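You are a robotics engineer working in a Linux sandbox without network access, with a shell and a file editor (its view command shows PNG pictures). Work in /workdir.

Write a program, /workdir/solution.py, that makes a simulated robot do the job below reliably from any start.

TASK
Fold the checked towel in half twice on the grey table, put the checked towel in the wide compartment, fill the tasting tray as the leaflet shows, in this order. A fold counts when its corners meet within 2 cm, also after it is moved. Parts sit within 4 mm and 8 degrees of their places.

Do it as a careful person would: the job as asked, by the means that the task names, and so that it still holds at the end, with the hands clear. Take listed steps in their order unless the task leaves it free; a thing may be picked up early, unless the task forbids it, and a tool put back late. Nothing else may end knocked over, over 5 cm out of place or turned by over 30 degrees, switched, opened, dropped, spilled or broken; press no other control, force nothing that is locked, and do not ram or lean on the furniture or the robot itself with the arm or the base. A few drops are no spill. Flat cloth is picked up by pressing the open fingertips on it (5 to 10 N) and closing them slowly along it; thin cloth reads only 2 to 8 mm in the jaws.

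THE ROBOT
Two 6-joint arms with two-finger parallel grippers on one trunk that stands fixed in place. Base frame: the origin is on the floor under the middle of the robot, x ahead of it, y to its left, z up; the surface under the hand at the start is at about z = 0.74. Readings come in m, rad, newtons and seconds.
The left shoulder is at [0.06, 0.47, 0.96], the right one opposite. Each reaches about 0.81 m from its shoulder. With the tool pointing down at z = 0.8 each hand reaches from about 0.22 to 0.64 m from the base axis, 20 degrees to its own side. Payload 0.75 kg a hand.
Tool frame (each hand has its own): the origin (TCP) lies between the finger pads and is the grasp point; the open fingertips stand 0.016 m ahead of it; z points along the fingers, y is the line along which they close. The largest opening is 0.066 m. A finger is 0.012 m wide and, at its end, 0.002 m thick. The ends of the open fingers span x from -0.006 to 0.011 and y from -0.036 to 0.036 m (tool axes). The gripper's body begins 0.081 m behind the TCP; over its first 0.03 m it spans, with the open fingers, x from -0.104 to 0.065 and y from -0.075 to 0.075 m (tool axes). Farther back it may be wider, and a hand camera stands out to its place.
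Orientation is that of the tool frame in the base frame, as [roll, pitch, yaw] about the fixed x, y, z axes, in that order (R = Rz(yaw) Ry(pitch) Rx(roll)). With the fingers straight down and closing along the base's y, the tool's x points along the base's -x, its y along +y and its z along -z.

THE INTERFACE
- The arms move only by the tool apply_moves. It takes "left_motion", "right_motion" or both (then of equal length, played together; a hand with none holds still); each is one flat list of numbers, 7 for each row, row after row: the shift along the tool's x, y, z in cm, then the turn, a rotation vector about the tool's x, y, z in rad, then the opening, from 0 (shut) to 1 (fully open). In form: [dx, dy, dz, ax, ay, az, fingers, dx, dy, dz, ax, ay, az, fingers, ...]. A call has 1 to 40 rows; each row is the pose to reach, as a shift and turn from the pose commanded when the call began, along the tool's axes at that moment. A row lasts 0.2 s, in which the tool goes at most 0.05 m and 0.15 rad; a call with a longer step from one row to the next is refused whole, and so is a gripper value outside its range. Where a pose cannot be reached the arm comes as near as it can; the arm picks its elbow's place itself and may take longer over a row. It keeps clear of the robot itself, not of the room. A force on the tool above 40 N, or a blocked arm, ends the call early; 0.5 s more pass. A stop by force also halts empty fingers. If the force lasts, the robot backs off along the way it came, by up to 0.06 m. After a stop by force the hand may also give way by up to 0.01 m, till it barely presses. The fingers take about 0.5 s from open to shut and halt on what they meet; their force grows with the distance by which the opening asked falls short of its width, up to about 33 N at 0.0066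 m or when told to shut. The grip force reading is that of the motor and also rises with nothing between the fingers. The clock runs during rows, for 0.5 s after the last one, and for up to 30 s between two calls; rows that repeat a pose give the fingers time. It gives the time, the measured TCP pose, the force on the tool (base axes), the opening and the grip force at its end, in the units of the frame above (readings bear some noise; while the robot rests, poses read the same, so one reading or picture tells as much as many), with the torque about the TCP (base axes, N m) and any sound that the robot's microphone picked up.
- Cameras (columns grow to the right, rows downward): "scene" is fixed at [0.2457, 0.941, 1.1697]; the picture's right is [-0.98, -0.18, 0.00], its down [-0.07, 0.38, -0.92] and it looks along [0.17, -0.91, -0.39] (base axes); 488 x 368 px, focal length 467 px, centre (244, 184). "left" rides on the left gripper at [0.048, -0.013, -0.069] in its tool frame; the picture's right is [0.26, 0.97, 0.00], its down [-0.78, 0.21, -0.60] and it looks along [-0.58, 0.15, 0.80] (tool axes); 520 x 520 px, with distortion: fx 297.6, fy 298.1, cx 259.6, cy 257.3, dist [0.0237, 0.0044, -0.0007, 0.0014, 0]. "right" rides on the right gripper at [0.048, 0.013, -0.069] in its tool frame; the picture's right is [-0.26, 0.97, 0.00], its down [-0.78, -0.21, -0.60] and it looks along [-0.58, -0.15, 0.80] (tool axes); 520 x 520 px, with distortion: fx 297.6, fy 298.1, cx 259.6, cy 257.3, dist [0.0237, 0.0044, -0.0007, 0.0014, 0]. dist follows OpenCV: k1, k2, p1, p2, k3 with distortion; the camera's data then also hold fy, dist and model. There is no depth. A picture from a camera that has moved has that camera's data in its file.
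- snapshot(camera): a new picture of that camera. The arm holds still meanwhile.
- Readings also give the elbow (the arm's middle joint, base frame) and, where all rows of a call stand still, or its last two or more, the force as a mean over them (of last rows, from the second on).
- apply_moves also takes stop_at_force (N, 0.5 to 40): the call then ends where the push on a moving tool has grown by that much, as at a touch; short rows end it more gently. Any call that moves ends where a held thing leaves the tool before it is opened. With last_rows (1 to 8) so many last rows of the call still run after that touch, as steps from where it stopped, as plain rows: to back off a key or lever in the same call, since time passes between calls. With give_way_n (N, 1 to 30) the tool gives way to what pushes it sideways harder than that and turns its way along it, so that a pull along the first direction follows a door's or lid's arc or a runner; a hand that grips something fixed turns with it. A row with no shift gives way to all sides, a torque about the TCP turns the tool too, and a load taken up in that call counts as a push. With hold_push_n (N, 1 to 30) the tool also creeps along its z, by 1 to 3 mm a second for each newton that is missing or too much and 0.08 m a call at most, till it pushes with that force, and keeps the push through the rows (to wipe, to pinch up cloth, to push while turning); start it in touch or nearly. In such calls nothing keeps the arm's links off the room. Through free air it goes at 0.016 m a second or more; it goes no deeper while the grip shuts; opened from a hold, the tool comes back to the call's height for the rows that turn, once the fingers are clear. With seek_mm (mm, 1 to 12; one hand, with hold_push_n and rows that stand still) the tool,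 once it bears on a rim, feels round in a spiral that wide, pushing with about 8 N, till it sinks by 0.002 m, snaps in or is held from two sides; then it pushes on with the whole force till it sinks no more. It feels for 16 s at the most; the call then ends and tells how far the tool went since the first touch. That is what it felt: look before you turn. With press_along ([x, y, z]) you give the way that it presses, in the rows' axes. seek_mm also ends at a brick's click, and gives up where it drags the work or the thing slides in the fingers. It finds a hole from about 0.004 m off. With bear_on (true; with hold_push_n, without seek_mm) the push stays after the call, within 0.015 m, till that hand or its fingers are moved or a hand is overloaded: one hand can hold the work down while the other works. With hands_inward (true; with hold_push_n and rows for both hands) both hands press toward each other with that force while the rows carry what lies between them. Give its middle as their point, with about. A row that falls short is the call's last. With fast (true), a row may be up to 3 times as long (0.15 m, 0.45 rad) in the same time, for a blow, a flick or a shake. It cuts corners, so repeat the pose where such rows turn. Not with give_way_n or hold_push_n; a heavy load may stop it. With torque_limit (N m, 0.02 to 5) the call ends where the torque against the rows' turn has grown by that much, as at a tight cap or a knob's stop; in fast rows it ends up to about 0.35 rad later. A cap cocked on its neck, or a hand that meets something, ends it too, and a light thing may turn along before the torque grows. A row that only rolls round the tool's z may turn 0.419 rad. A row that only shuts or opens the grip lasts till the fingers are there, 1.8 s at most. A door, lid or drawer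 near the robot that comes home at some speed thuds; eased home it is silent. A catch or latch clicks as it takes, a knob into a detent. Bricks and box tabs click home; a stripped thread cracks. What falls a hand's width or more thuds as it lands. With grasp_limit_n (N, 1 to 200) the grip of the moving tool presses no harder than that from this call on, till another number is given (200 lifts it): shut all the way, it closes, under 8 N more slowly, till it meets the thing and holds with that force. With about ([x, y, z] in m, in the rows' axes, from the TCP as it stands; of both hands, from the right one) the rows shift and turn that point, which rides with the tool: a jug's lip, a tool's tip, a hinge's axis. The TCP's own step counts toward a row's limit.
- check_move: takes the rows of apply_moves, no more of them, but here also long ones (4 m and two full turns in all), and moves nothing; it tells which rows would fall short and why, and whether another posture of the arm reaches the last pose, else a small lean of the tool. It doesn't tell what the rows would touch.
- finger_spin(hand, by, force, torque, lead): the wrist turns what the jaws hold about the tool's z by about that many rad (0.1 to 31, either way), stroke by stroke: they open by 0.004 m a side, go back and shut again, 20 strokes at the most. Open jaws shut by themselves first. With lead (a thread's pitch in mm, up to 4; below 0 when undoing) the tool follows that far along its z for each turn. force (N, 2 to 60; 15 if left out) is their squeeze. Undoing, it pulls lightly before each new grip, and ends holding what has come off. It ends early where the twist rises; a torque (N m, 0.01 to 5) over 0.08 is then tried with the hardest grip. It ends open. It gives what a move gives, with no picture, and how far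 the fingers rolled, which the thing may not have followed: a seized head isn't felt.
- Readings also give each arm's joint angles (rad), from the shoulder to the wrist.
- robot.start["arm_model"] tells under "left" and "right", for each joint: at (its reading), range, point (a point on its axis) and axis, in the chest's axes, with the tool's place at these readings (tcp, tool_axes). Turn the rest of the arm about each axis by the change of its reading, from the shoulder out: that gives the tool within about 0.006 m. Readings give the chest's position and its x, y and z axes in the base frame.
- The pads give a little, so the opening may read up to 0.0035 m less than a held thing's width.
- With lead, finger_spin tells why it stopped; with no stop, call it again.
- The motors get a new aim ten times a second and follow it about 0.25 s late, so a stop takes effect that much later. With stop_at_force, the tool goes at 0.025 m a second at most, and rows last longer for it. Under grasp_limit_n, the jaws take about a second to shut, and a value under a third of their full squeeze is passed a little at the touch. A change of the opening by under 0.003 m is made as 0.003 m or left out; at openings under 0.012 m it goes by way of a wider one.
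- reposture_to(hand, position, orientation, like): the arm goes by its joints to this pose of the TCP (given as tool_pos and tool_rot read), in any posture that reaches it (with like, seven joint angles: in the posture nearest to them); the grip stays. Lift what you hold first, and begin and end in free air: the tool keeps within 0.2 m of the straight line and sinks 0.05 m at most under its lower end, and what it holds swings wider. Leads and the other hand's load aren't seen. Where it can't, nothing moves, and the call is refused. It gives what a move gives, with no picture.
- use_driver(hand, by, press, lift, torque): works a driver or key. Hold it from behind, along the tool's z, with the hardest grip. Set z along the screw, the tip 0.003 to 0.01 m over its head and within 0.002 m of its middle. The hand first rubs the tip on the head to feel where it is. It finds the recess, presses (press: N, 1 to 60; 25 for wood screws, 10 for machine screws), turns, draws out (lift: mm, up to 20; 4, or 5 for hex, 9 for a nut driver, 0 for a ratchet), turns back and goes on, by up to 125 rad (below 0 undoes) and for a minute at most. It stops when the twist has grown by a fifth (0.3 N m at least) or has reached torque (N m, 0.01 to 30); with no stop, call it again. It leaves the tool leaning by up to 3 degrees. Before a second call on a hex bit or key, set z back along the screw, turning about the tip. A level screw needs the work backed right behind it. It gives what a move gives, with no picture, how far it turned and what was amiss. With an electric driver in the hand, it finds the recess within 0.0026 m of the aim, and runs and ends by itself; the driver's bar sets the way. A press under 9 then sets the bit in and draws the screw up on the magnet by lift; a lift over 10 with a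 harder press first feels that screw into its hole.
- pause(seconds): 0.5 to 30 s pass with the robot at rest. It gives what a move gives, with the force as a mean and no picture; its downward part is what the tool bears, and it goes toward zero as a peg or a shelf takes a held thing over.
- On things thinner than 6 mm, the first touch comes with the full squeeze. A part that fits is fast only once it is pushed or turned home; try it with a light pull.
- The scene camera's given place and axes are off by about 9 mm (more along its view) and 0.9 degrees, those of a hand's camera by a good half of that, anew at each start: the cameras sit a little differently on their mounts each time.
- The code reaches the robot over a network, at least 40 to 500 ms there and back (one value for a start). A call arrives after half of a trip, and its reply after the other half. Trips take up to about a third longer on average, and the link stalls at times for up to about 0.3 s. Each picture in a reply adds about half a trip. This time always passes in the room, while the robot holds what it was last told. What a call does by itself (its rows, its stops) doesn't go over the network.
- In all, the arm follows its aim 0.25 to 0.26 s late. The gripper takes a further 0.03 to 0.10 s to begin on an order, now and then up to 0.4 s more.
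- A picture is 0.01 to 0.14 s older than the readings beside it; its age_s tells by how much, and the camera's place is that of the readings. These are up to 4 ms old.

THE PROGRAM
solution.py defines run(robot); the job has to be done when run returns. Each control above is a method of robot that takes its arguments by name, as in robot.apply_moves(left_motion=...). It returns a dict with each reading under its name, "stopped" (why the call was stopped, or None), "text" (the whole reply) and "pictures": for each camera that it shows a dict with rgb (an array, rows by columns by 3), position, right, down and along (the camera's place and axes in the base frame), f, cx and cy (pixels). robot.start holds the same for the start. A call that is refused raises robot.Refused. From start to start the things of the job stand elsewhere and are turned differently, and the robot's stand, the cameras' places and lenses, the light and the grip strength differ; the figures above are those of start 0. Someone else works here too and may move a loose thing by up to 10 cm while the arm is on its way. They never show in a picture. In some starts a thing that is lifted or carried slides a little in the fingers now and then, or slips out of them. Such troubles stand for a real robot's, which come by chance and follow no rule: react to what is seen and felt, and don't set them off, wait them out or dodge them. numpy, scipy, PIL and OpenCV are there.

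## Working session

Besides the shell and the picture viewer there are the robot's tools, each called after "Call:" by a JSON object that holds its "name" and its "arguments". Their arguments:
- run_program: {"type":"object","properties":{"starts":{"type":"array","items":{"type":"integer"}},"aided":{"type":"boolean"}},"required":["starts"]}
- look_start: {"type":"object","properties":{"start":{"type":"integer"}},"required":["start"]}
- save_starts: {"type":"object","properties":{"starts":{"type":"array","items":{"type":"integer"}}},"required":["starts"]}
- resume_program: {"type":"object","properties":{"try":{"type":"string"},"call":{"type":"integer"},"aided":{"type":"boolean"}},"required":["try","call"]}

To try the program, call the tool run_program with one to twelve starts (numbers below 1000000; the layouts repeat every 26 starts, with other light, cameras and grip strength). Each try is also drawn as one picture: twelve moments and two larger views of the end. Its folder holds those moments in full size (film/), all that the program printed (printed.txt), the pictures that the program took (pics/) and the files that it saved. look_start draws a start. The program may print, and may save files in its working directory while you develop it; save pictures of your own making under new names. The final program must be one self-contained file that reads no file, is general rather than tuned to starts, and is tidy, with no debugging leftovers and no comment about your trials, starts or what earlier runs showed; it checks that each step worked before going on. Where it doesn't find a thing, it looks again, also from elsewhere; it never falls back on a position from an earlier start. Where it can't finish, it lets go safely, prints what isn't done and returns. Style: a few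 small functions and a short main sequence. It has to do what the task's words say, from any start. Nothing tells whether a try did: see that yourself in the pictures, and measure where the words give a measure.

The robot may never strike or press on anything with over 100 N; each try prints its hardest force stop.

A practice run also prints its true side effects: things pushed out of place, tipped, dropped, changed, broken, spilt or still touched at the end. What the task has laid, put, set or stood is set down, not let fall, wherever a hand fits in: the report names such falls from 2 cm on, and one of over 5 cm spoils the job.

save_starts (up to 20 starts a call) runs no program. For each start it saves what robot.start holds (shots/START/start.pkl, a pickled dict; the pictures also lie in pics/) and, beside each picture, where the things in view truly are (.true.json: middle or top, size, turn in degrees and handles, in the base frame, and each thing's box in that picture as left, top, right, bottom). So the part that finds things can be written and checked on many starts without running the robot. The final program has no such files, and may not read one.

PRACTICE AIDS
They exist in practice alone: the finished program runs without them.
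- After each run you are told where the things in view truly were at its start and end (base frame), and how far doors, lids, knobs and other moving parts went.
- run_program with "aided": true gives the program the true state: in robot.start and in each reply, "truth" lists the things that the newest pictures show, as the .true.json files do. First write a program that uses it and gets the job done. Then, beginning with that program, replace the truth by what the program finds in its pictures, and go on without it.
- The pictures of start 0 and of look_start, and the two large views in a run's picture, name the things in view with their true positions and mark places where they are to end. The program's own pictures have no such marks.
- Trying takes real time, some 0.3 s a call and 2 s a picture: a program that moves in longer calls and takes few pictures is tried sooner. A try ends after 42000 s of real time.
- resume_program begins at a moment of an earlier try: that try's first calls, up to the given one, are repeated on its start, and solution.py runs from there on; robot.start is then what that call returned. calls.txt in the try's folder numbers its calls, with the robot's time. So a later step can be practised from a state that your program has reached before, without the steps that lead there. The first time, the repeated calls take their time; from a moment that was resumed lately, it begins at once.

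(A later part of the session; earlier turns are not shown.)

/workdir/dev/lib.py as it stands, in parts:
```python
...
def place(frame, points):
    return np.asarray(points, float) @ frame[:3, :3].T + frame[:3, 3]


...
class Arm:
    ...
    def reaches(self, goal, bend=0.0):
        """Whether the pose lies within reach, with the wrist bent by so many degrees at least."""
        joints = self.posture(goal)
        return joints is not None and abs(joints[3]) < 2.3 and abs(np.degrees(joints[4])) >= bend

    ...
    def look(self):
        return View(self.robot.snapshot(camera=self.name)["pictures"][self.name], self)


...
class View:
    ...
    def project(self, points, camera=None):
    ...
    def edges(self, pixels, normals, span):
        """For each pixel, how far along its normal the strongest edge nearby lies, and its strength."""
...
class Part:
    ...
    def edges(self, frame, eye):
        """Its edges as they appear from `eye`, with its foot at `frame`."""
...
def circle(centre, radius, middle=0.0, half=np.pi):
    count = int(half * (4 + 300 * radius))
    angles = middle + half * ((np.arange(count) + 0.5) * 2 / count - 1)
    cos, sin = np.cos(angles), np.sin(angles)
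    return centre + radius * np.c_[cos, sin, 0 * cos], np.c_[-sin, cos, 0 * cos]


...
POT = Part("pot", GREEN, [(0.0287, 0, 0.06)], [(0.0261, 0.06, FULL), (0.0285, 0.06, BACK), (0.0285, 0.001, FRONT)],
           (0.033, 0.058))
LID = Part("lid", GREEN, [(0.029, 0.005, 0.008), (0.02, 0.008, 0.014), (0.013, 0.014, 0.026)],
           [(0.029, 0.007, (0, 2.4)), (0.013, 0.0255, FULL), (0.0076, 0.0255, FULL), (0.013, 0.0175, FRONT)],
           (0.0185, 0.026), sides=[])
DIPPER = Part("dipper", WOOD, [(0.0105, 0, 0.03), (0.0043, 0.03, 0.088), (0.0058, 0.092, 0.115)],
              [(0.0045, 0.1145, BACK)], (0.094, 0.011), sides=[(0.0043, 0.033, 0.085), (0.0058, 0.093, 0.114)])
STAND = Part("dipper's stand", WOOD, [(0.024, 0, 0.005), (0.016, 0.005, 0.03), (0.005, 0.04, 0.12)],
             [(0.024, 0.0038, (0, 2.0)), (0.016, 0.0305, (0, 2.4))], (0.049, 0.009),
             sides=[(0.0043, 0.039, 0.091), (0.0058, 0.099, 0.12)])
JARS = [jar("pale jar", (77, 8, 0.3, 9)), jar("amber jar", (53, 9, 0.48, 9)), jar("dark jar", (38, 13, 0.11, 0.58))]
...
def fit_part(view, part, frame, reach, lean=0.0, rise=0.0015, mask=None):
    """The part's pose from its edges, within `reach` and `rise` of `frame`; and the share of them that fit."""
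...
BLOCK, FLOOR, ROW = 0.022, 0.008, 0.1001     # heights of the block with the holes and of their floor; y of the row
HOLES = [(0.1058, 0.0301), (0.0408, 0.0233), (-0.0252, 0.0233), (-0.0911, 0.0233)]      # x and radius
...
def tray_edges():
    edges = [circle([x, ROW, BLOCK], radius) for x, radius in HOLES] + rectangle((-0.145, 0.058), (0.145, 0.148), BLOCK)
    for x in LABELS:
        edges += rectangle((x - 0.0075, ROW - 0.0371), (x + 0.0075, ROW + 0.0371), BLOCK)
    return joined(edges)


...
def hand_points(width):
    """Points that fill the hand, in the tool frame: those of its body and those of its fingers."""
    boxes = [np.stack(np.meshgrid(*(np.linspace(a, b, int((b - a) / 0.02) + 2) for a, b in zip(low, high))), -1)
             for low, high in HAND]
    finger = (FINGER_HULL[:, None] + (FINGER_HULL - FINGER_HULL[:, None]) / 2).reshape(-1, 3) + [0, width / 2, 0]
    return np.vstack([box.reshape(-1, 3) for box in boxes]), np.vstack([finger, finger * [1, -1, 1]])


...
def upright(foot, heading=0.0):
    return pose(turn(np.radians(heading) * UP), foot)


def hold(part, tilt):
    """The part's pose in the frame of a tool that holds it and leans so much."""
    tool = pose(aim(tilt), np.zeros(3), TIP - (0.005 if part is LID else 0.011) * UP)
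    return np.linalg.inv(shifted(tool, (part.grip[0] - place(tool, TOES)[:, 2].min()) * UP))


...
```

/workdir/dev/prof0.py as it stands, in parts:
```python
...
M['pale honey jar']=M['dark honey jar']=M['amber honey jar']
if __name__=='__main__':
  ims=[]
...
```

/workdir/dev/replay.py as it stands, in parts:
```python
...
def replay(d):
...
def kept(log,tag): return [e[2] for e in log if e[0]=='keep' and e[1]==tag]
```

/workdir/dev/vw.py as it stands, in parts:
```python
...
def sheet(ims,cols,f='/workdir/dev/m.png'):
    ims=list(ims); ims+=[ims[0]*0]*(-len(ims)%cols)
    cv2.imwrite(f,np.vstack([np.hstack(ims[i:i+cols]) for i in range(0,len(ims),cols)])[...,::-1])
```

```bash
cd /workdir/runs; for s in 0 1 2 3 4 7 8 9 10 11 12 16; do echo "== $s"; grep -v "^left_\|^right_" 021_start$s/out.txt | grep "^[a-z]\| over \| in \| seek\| down\|thread" | sed "s/, /,/g; s/(\[.*//; s/time:.*//" | awk '{ if ($1=="over"||$1=="in"||$1=="seek"||$1=="down"||$1=="thread") {n=split($4,a,","); printf "%s%s%s ", substr($1,1,1),$3,(($1=="down"||$1=="in")?"f" a[3]:"")} else printf "\n%s %s ", $1, $2 }'; echo; done | cut -c1-170 | head -100
```

```text
== 0

found 6 
pot 29.8 o[-0.4,-2.0,16.0] i[0.3,1.7,9.6]f5.3] d[4.4,1.8,8.4]f10.3] 
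dipper 80.9 o[0.8,0.2,18.6] i[-1.3,0.1,6.4]f2.8] d[1.2,-0.1,2.2]f7.7] 
lid 139.0 t[1.2,1.9,-7.7] o[0.1,0.3,6.8] i[1.5,0.2,3.1]f2.8] s[7.0,2.0,1.1] d[7.0,2.0,1.1]f8.4] 
pale jar o[-0.5,-0.4,17.1] i[-0.8,1.5,7.2]f2.9] d[-0.3,1.9,1.1]f7.0] 
amber jar o[0.5,1.8,18.2] i[0.1,0.3,7.7]f2.0] d[0.7,0.5,0.7]f8.9] 
dark jar o[-0.3,-0.2,16.7] i[1.6,2.2,13.4]f24.1] s[-0.6,1.5,1.0] d[-0.6,1.5,1.0]f0.4] 
== 1

found 6 
pot 33.7 o[1.3,0.9,17.1] i[0.1,1.5,7.3]f2.2] d[1.0,1.7,0.5]f7.1] 
dipper 89.3 o[-0.1,0.5,17.0] i[-0.6,0.6,10.5]f2.6] d[5.2,1.6,10.0]f12.1] 
lid 154.5 t[0.1,-0.4,-10.6] o[-0.2,0.0,7.7] i[2.2,1.2,1.9]f2.3] s[5.1,1.7,0.2] d[5.1,1.7,0.2]f4.9] 
pale jar o[0.3,0.3,16.6] i[-1.6,-0.7,5.8]f2.3] d[-0.7,-0.7,0.8]f10.6] 
amber jar o[-0.1,0.4,16.9] i[1.1,1.7,8.5]f1.6] d[0.9,1.5,1.0]f8.8] 
dark jar o[0.5,-0.1,17.0] i[-0.8,-0.3,5.1]f2.4] d[-0.3,-1.0,0.9]f12.7] 
== 2

found 6 
pot 33.3 o[-0.1,-0.1,16.8] i[0.3,0.1,5.7]f2.4] d[1.1,-0.0,0.3]f6.7] 
dipper 78.9 o[-0.7,1.3,17.0] i[1.1,0.5,8.9]f3.3] d[7.4,1.3,7.2]f8.8] 
lid 133.4 t[-1.4,-0.4,-11.8] o[0.2,-0.6,7.5] i[0.3,0.8,0.8]f5.5] d[0.3,0.8,0.8]f5.5] 
pale jar o[0.2,-0.1,16.5] i[0.8,0.8,6.7]f2.2] d[1.3,0.8,0.9]f7.3] 
amber jar o[1.0,0.2,17.7] i[0.9,1.0,9.0]f2.8] d[0.8,1.6,1.1]f8.5] 
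dark jar o[-0.1,-0.1,16.4] i[0.7,0.7,7.7]f2.7] d[0.5,1.2,0.8]f8.2] 
== 3

found 6 
pot 34.3 o[0.2,0.4,17.2] i[0.4,-0.6,9.3]f1.8] d[1.0,0.4,1.3]f2.5] 
dipper 92.4 o[1.8,0.4,17.7] i[-2.2,0.1,8.1]f4.3] d[-1.1,0.2,3.1]f8.8] 
lid 159.0 
pale jar o[0.3,-0.4,16.7] i[-0.9,0.4,5.1]f2.6] d[-0.1,1.1,1.0]f8.2] 
amber jar o[-1.1,-0.5,16.0] i[3.7,3.0,14.7]f9.4] s[-0.8,2.2,10.1] d[-1.0,2.3,8.3]f25.4] 
dark jar 
== 4

found 6 
pot 32.5 o[-0.5,0.6,16.5] i[1.4,1.6,8.7]f2.5] d[2.0,1.6,0.4]f5.2] 
dipper 83.1 o[0.4,0.2,17.5] i[0.3,0.3,8.4]f4.0] d[2.4,0.8,3.2]f8.2] 
lid 146.2 t[1.1,-0.0,-5.8] o[-1.4,0.8,6.7] i[1.0,-0.2,4.3]f3.0] s[1.3,2.3,0.0] d[1.3,2.3,0.0]f11.7] 
pale jar o[-0.5,0.0,16.5] i[0.7,2.1,8.0]f2.3] d[1.5,2.1,0.8]f11.3] 
amber jar o[-0.7,0.1,16.1] i[1.4,1.7,11.8]f11.3] s[1.2,1.3,0.4] d[1.2,1.3,0.4]f2.8] 
dark jar o[-0.3,0.2,17.2] i[0.2,-0.2,6.0]f2.3] d[0.9,0.3,0.4]f10.4] 
== 7

found 6 
pot 35.1 o[0.6,-0.0,16.7] i[-0.2,0.8,7.1]f1.9] d[0.5,0.9,0.1]f4.2] 
dipper 89.5 o[0.5,1.2,17.0] i[-0.2,-2.2,10.3]f2.7] d[0.0,-1.4,2.6]f5.4] 
lid 158.5 t[1.3,2.2,-10.8] o[0.6,0.0,8.0] i[-0.0,-0.1,0.4]f5.0] d[-0.0,-0.1,0.4]f5.0] 
pale jar 
amber jar o[0.1,0.4,16.9] i[-0.3,-0.0,7.2]f2.4] d[-0.4,-0.1,1.2]f7.1] 
dark jar o[-0.4,0.7,16.5] i[0.5,-0.5,8.0]f2.7] d[0.6,-0.5,0.9]f8.6] 
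== 8

found 6 
pot 30.7 o[1.4,0.9,16.3] i[2.4,-0.0,12.8]f10.4] s[0.9,-1.0,0.5] d[0.9,-1.0,0.5]f3.6] 
dipper 86.8 o[-0.1,-0.2,16.5] i[2.1,1.4,11.4]f2.7] s[0.9,1.5,1.4] d[0.9,1.5,1.4]f8.2] 
lid 163.4 t[-0.8,1.1,-12.1] o[-0.2,-0.3,8.0] i[0.0,0.7,0.6]f5.8] d[0.0,0.7,0.6]f5.8] 
pale jar o[0.1,0.2,16.6] i[-1.0,1.1,6.9]f2.3] d[-2.0,0.2,1.3]f9.1] 
amber jar o[-0.3,-0.1,16.2] i[0.2,1.8,8.3]f2.6] d[-0.4,1.7,0.7]f8.2] 
dark jar o[-0.4,0.7,16.9] i[0.8,-0.1,7.2]f2.9] d[1.0,0.5,1.0]f11.3] 
== 9

found 6 
pot 40.0 
dipper 63.5 
lid 98.2 
pale jar o[-0.3,-1.1,15.5] i[1.0,0.8,11.8]f7.8] s[1.4,1.5,0.9] d[1.4,1.5,0.9]f4.4] 
amber jar o[-0.5,-0.6,16.1] i[0.8,0.7,8.2]f1.8] d[1.0,1.2,1.1]f7.9] 
dark jar o[0.3,-0.2,17.0] i[1.0,1.3,8.2]f2.0] d[0.3,1.0,0.8]f6.5] 
== 10

found 6 
pot 32.9 o[0.8,1.6,16.0] i[0.0,-0.8,8.6]f1.7] d[-0.0,-0.4,1.0]f1.8] 
dipper 89.4 o[1.2,-1.2,17.7] i[0.7,0.3,9.2]f3.0] d[3.7,1.6,2.0]f8.1] 
lid 153.2 
pale jar o[0.3,-0.8,16.3] i[1.0,1.2,8.9]f2.5] d[1.3,2.0,1.0]f5.9] 
amber jar o[0.4,0.1,16.6] i[-0.1,-0.6,8.0]f2.1] d[0.3,-0.4,1.1]f1.8] 
dark jar o[0.1,-0.2,17.6] i[-0.1,-0.0,7.1]f3.0] d[1.3,0.3,0.6]f9.1] 
== 11

found 6 
pot 29.9 o[-0.4,0.1,16.6] i[1.1,-0.1,7.6]f3.4] d[1.6,0.6,0.9]f3.7] 
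dipper 86.2 o[1.0,2.5,18.7] i[0.5,1.4,10.4]f3.0] d[2.5,1.6,4.0]f6.9] 
lid 151.3 
pale jar o[0.7,0.8,17.3] i[0.3,1.1,7.9]f1.7] d[0.2,1.2,1.4]f9.8] 
amber jar o[0.1,0.5,17.0] i[0.1,0.5,6.3]f2.0] d[0.3,0.7,0.6]f10.9] 
dark jar o[-0.5,0.1,16.7] i[1.9,1.6,12.3]f20.5] s[2.1,1.7,0.6] d[2.1,1.7,0.6]f0.3] 
== 12

found 6 
pot 29.5 
FAIL Failed('stopped 
dipper 55.9 
lid 114.1 
pale jar o[0.6,0.2,17.2] i[-1.0,0.2,5.8]f2.4] d[-0.5,-0.1,0.7]f12.0] 
amber jar o[2.3,1.1,18.3] i[-0.4,1.9,8.1]f2.5] d[0.1,1.9,0.4]f6.9] 
dark jar 
```

```bash
cd /workdir/dev; cat > fits.py <<'E'
"""fits.py RUN start:n ... : pictures with the fitted outlines (red after, blue before)"""
import sys; from replay import *; from vw import sheet
P={p.name:p for p in (POT,LID,DIPPER,STAND,*JARS)}
def fits(d):
    log,arms,views=replay(d); V={v.n:v for v in views}
    return log,V,kept(log,'fit')
def draw(v,F):
    im=np.ascontiguousarray((255*(v.rgb/255.)**.7).astype(np.uint8))
    for f in F:
        for k,c in(('before',(0,120,255)),('after',(255,0,0))):
            e=P[f['part']].edges(f[k],v.camera[:3,3])[0] if f['part'] else place(f[k],tray_edges()[0])
            for p in v.project(e): cv2.circle(im,tuple(map(int,np.clip(np.round(p*8),-9999,9999))),10,c,-1,cv2.LINE_AA,3)
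    return im[::-1,::-1]
if __name__=='__main__':
    ims=[]; C={}
    for a in sys.argv[2:]:
        s,n=a.split(':')
        if s not in C: C={s:fits(f'{sys.argv[1]}_start{s}')}
        log,V,F=C[s]; im=np.ascontiguousarray(draw(V[int(n)],[f for f in F if f['n']==int(n)])); cv2.putText(im,a,(5,20),0,.7,(255,255,0),2); ims.append(im)
    sheet(ims,3 if len(ims)>4 else 2)
E
grep -A5 "^dipper" ../runs/021_start9/out.txt | cut -c1-120;  grep -A16 "^pale" ../runs/021_start16/out.txt | tail -7| cut -c1-160; python3 fits.py 021 9:43 9:45 0:86 0:91 0:129 0:131
```

```text
dipper 63.5 ([745.0, 237.0, 803.0], {'yaw': -91.0, 'tilt': 0, 'foot_top_z': [0.746, 0.861]})
   close l 43 d [6.3, -8.3, 1.2] lean [0.0, -0.0] 0.60
   close l 45 d [0.5, 0.5, 1.9] lean [-0.0, -0.0] 0.49
   shut 47 0.0037 33.0 [-4.4, 2.4, 5.0]
FAIL Failed("the fingers missed the dipper's stand") ['run', 'fetch', 'take', 'close_on']
  FAILED ([746.0, 238.0, 804.0], {'yaw': -94.0, 'tilt': 0, 'foot_top_z': [0.746, 0.861]})
   held r 146 d [-0.2, 0.0, 0.2] lean [0.3, -0.8] 0.86
   tray r 146 d [1.0, -0.3, -0.0] lean [0.0, -0.1] 0.95
FAIL Failed('stopped in row 5 (right hand): the held thing left the tool; the commanded pose is now the measured one') ['run', 'into_hole', 'travel', 'checked']
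  FAILED ([452.0, -256.0, 773.0], {'yaw': -151.0, 'tilt': 0, 'foot_top_z': [0.748, 0.799]})
amber jar 253.4 ([389.0, 493.0, 765.0], {'yaw': 122.0, 'tilt': 0, 'foot_top_z': [0.74, 0.791]})
   close l 163 d [-2.1, -2.0, 2.1] lean [-0.0, -0.0] 0.68
   close l 165 d [0.3, 0.1, 0.3] lean [-0.0, -0.0] 0.61
```

View /workdir/dev/m.png

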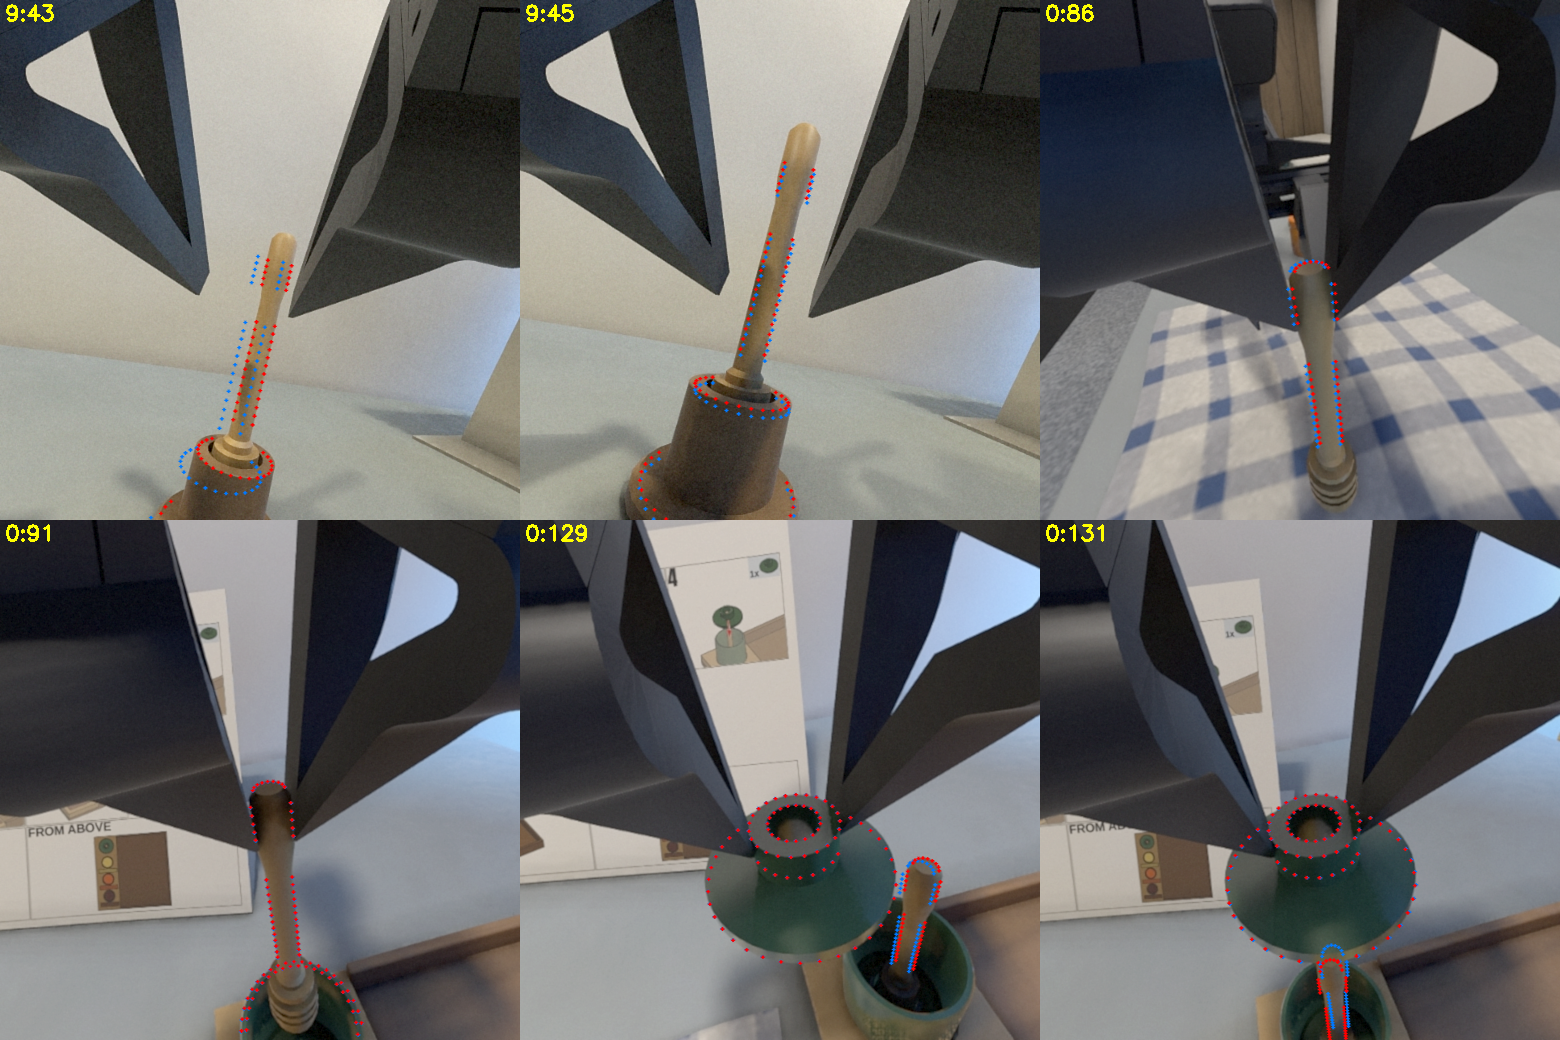

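```bash
cd /workdir/dev; cat > chk21.py <<'E'
from fits import *
log,V,F=fits('021_start9'); f=[f for f in F if f['n']==45][0]; v=V[48]; print('n48 arm',v.arm.name,'dipper in tool',np.round(1000*place(np.linalg.inv(v.tool)@f['after'],[0,0,.055])), np.degrees(v.joints).round())
g,sh=fit_part(v,STAND,f['after'],.012,0,.004); print(np.round(1000*(g-f['after'])[:3,3]),sh)
ims=[np.ascontiguousarray(draw(v,[dict(f,before=f['after'],after=g)]))]
L=v.arm
for tilt in (50,55,60,65,70,75):
    o=[]
    for toe in (.029,.035,.04):
        JARS[0].grip=(toe,.044); ok=[r for r in np.arange(.70,.80,.002) if L.reaches(upright(np.array([.06+r,.47,.74]))@np.linalg.inv(hold(JARS[0],tilt)))]
        t=upright(np.array([.8,.47,.74]))@np.linalg.inv(hold(JARS[0],tilt)); o.append('%.3f(%d)'%(max(ok,default=0),1000*(place(t,hand_points(.06)[0])[:,2].min()-.74)))
    print(tilt,*o)
for s in (0,1,2,3,4,7,8,10,11,16):
    log,V,F=fits(f'021_start{s}'); o=[]; n=0; pot=None
    for e in log[1:]:
        if e[0]=='snapshot' and e[1]['camera']=='right': n=e[3]
        if e[0]=='keep' and e[1]=='fit' and e[2]['tag']=='tray': tray=e[2]['after']
        if e[0]=='keep' and e[1] in P:
            p=P[e[1]]; k=([POT]+JARS).index(p) if p in [POT]+JARS else 0
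            seat=upright(place(tray,[HOLES[k][0],ROW,FLOOR+{DIPPER:.005,LID:.053}.get(p,0)]))
            g,sh=fit_part(V[n],p,seat,.004,.03,.004)
            o.append('%s %s %d %.2f'%(p.name[:3],np.round(1000*(g-seat)[:3,3]).astype(int).tolist(),np.degrees(np.arccos(g[2,2])),sh))
            if (s,p.name) in((3,'amber jar'),(0,'pot'),(0,'dipper'),(0,'lid'),(1,'dark jar')): ims.append(np.ascontiguousarray(draw(V[n],[dict(part=p.name,before=seat,after=g)])))
    print(s,*[x.replace(', ',',') for x in o],sep=' | ')
sheet(ims,3)
E
python3 chk21.py
```

```text
n48 arm left dipper in tool [6. 0. 5.] [  15.   66.   53.   93.   18. -107.]
[9. 1. 0.] 0.5098039215686274
50 0.734(36) 0.736(42) 0.738(47)
55 0.738(27) 0.742(33) 0.744(38)
60 0.742(19) 0.744(25) 0.746(30)
65 0.742(11) 0.744(17) 0.748(22)
70 0.738(2) 0.742(8) 0.744(13)
75 0.730(-5) 0.734(0) 0.738(5)
0 | pot [-2,2,0] 2 0.78 | dip [-3,1,1] 0 0.64 | lid [0,1,3] 2 0.66 | pal [-1,2,2] 0 0.81 | amb [0,0,2] 0 0.81 | dar [0,1,1] 0 0.84
1 | pot [-1,2,0] 1 0.84 | dip [-1,2,1] 0 0.67 | lid [2,1,3] 2 0.60 | pal [-1,0,0] 2 0.71 | amb [1,1,-1] 2 0.71 | dar [1,0,-2] 1 0.68
2 | pot [0,1,0] 1 0.83 | dip [-1,0,2] 0 0.80 | lid [2,1,3] 1 0.64 | pal [1,1,2] 1 0.84 | amb [1,1,0] 2 0.76 | dar [0,1,1] 0 0.90
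3 | pot [0,0,0] 1 0.79 | dip [-2,0,1] 0 0.64 | pal [-1,0,1] 2 0.68 | amb [-5,1,1] 0 0.55
4 | pot [1,2,0] 1 0.84 | dip [-2,2,2] 0 0.93 | lid [0,1,3] 3 0.59 | pal [1,2,2] 0 0.84 | amb [0,1,2] 0 0.77 | dar [0,0,2] 0 0.87
7 | pot [-1,1,0] 1 0.79 | dip [-3,0,2] 1 0.74 | lid [2,-1,3] 2 0.68 | amb [0,-1,1] 0 0.84 | dar [0,-1,1] 0 0.82
8 | pot [0,0,0] 1 0.84 | dip [-4,1,3] 1 0.84 | lid [1,0,4] 2 0.59 | pal [-2,0,0] 2 0.69 | amb [-1,1,0] 2 0.63 | dar [0,0,1] 0 0.87
10 | pot [0,0,0] 1 0.78 | dip [-2,2,1] 0 0.89 | pal [1,2,2] 0 0.84 | amb [0,0,2] 0 0.84 | dar [0,1,1] 0 0.90
11 | pot [1,1,0] 1 0.82 | dip [0,2,1] 0 0.60 | pal [0,1,2] 1 0.85 | amb [0,0,1] 0 0.81 | dar [1,1,1] 0 0.82
16 | pot [0,0,-1] 1 0.81 | dip [-4,1,4] 1 0.82 | amb [0,0,0] 2 0.81 | dar [0,1,1] 0 0.90
```

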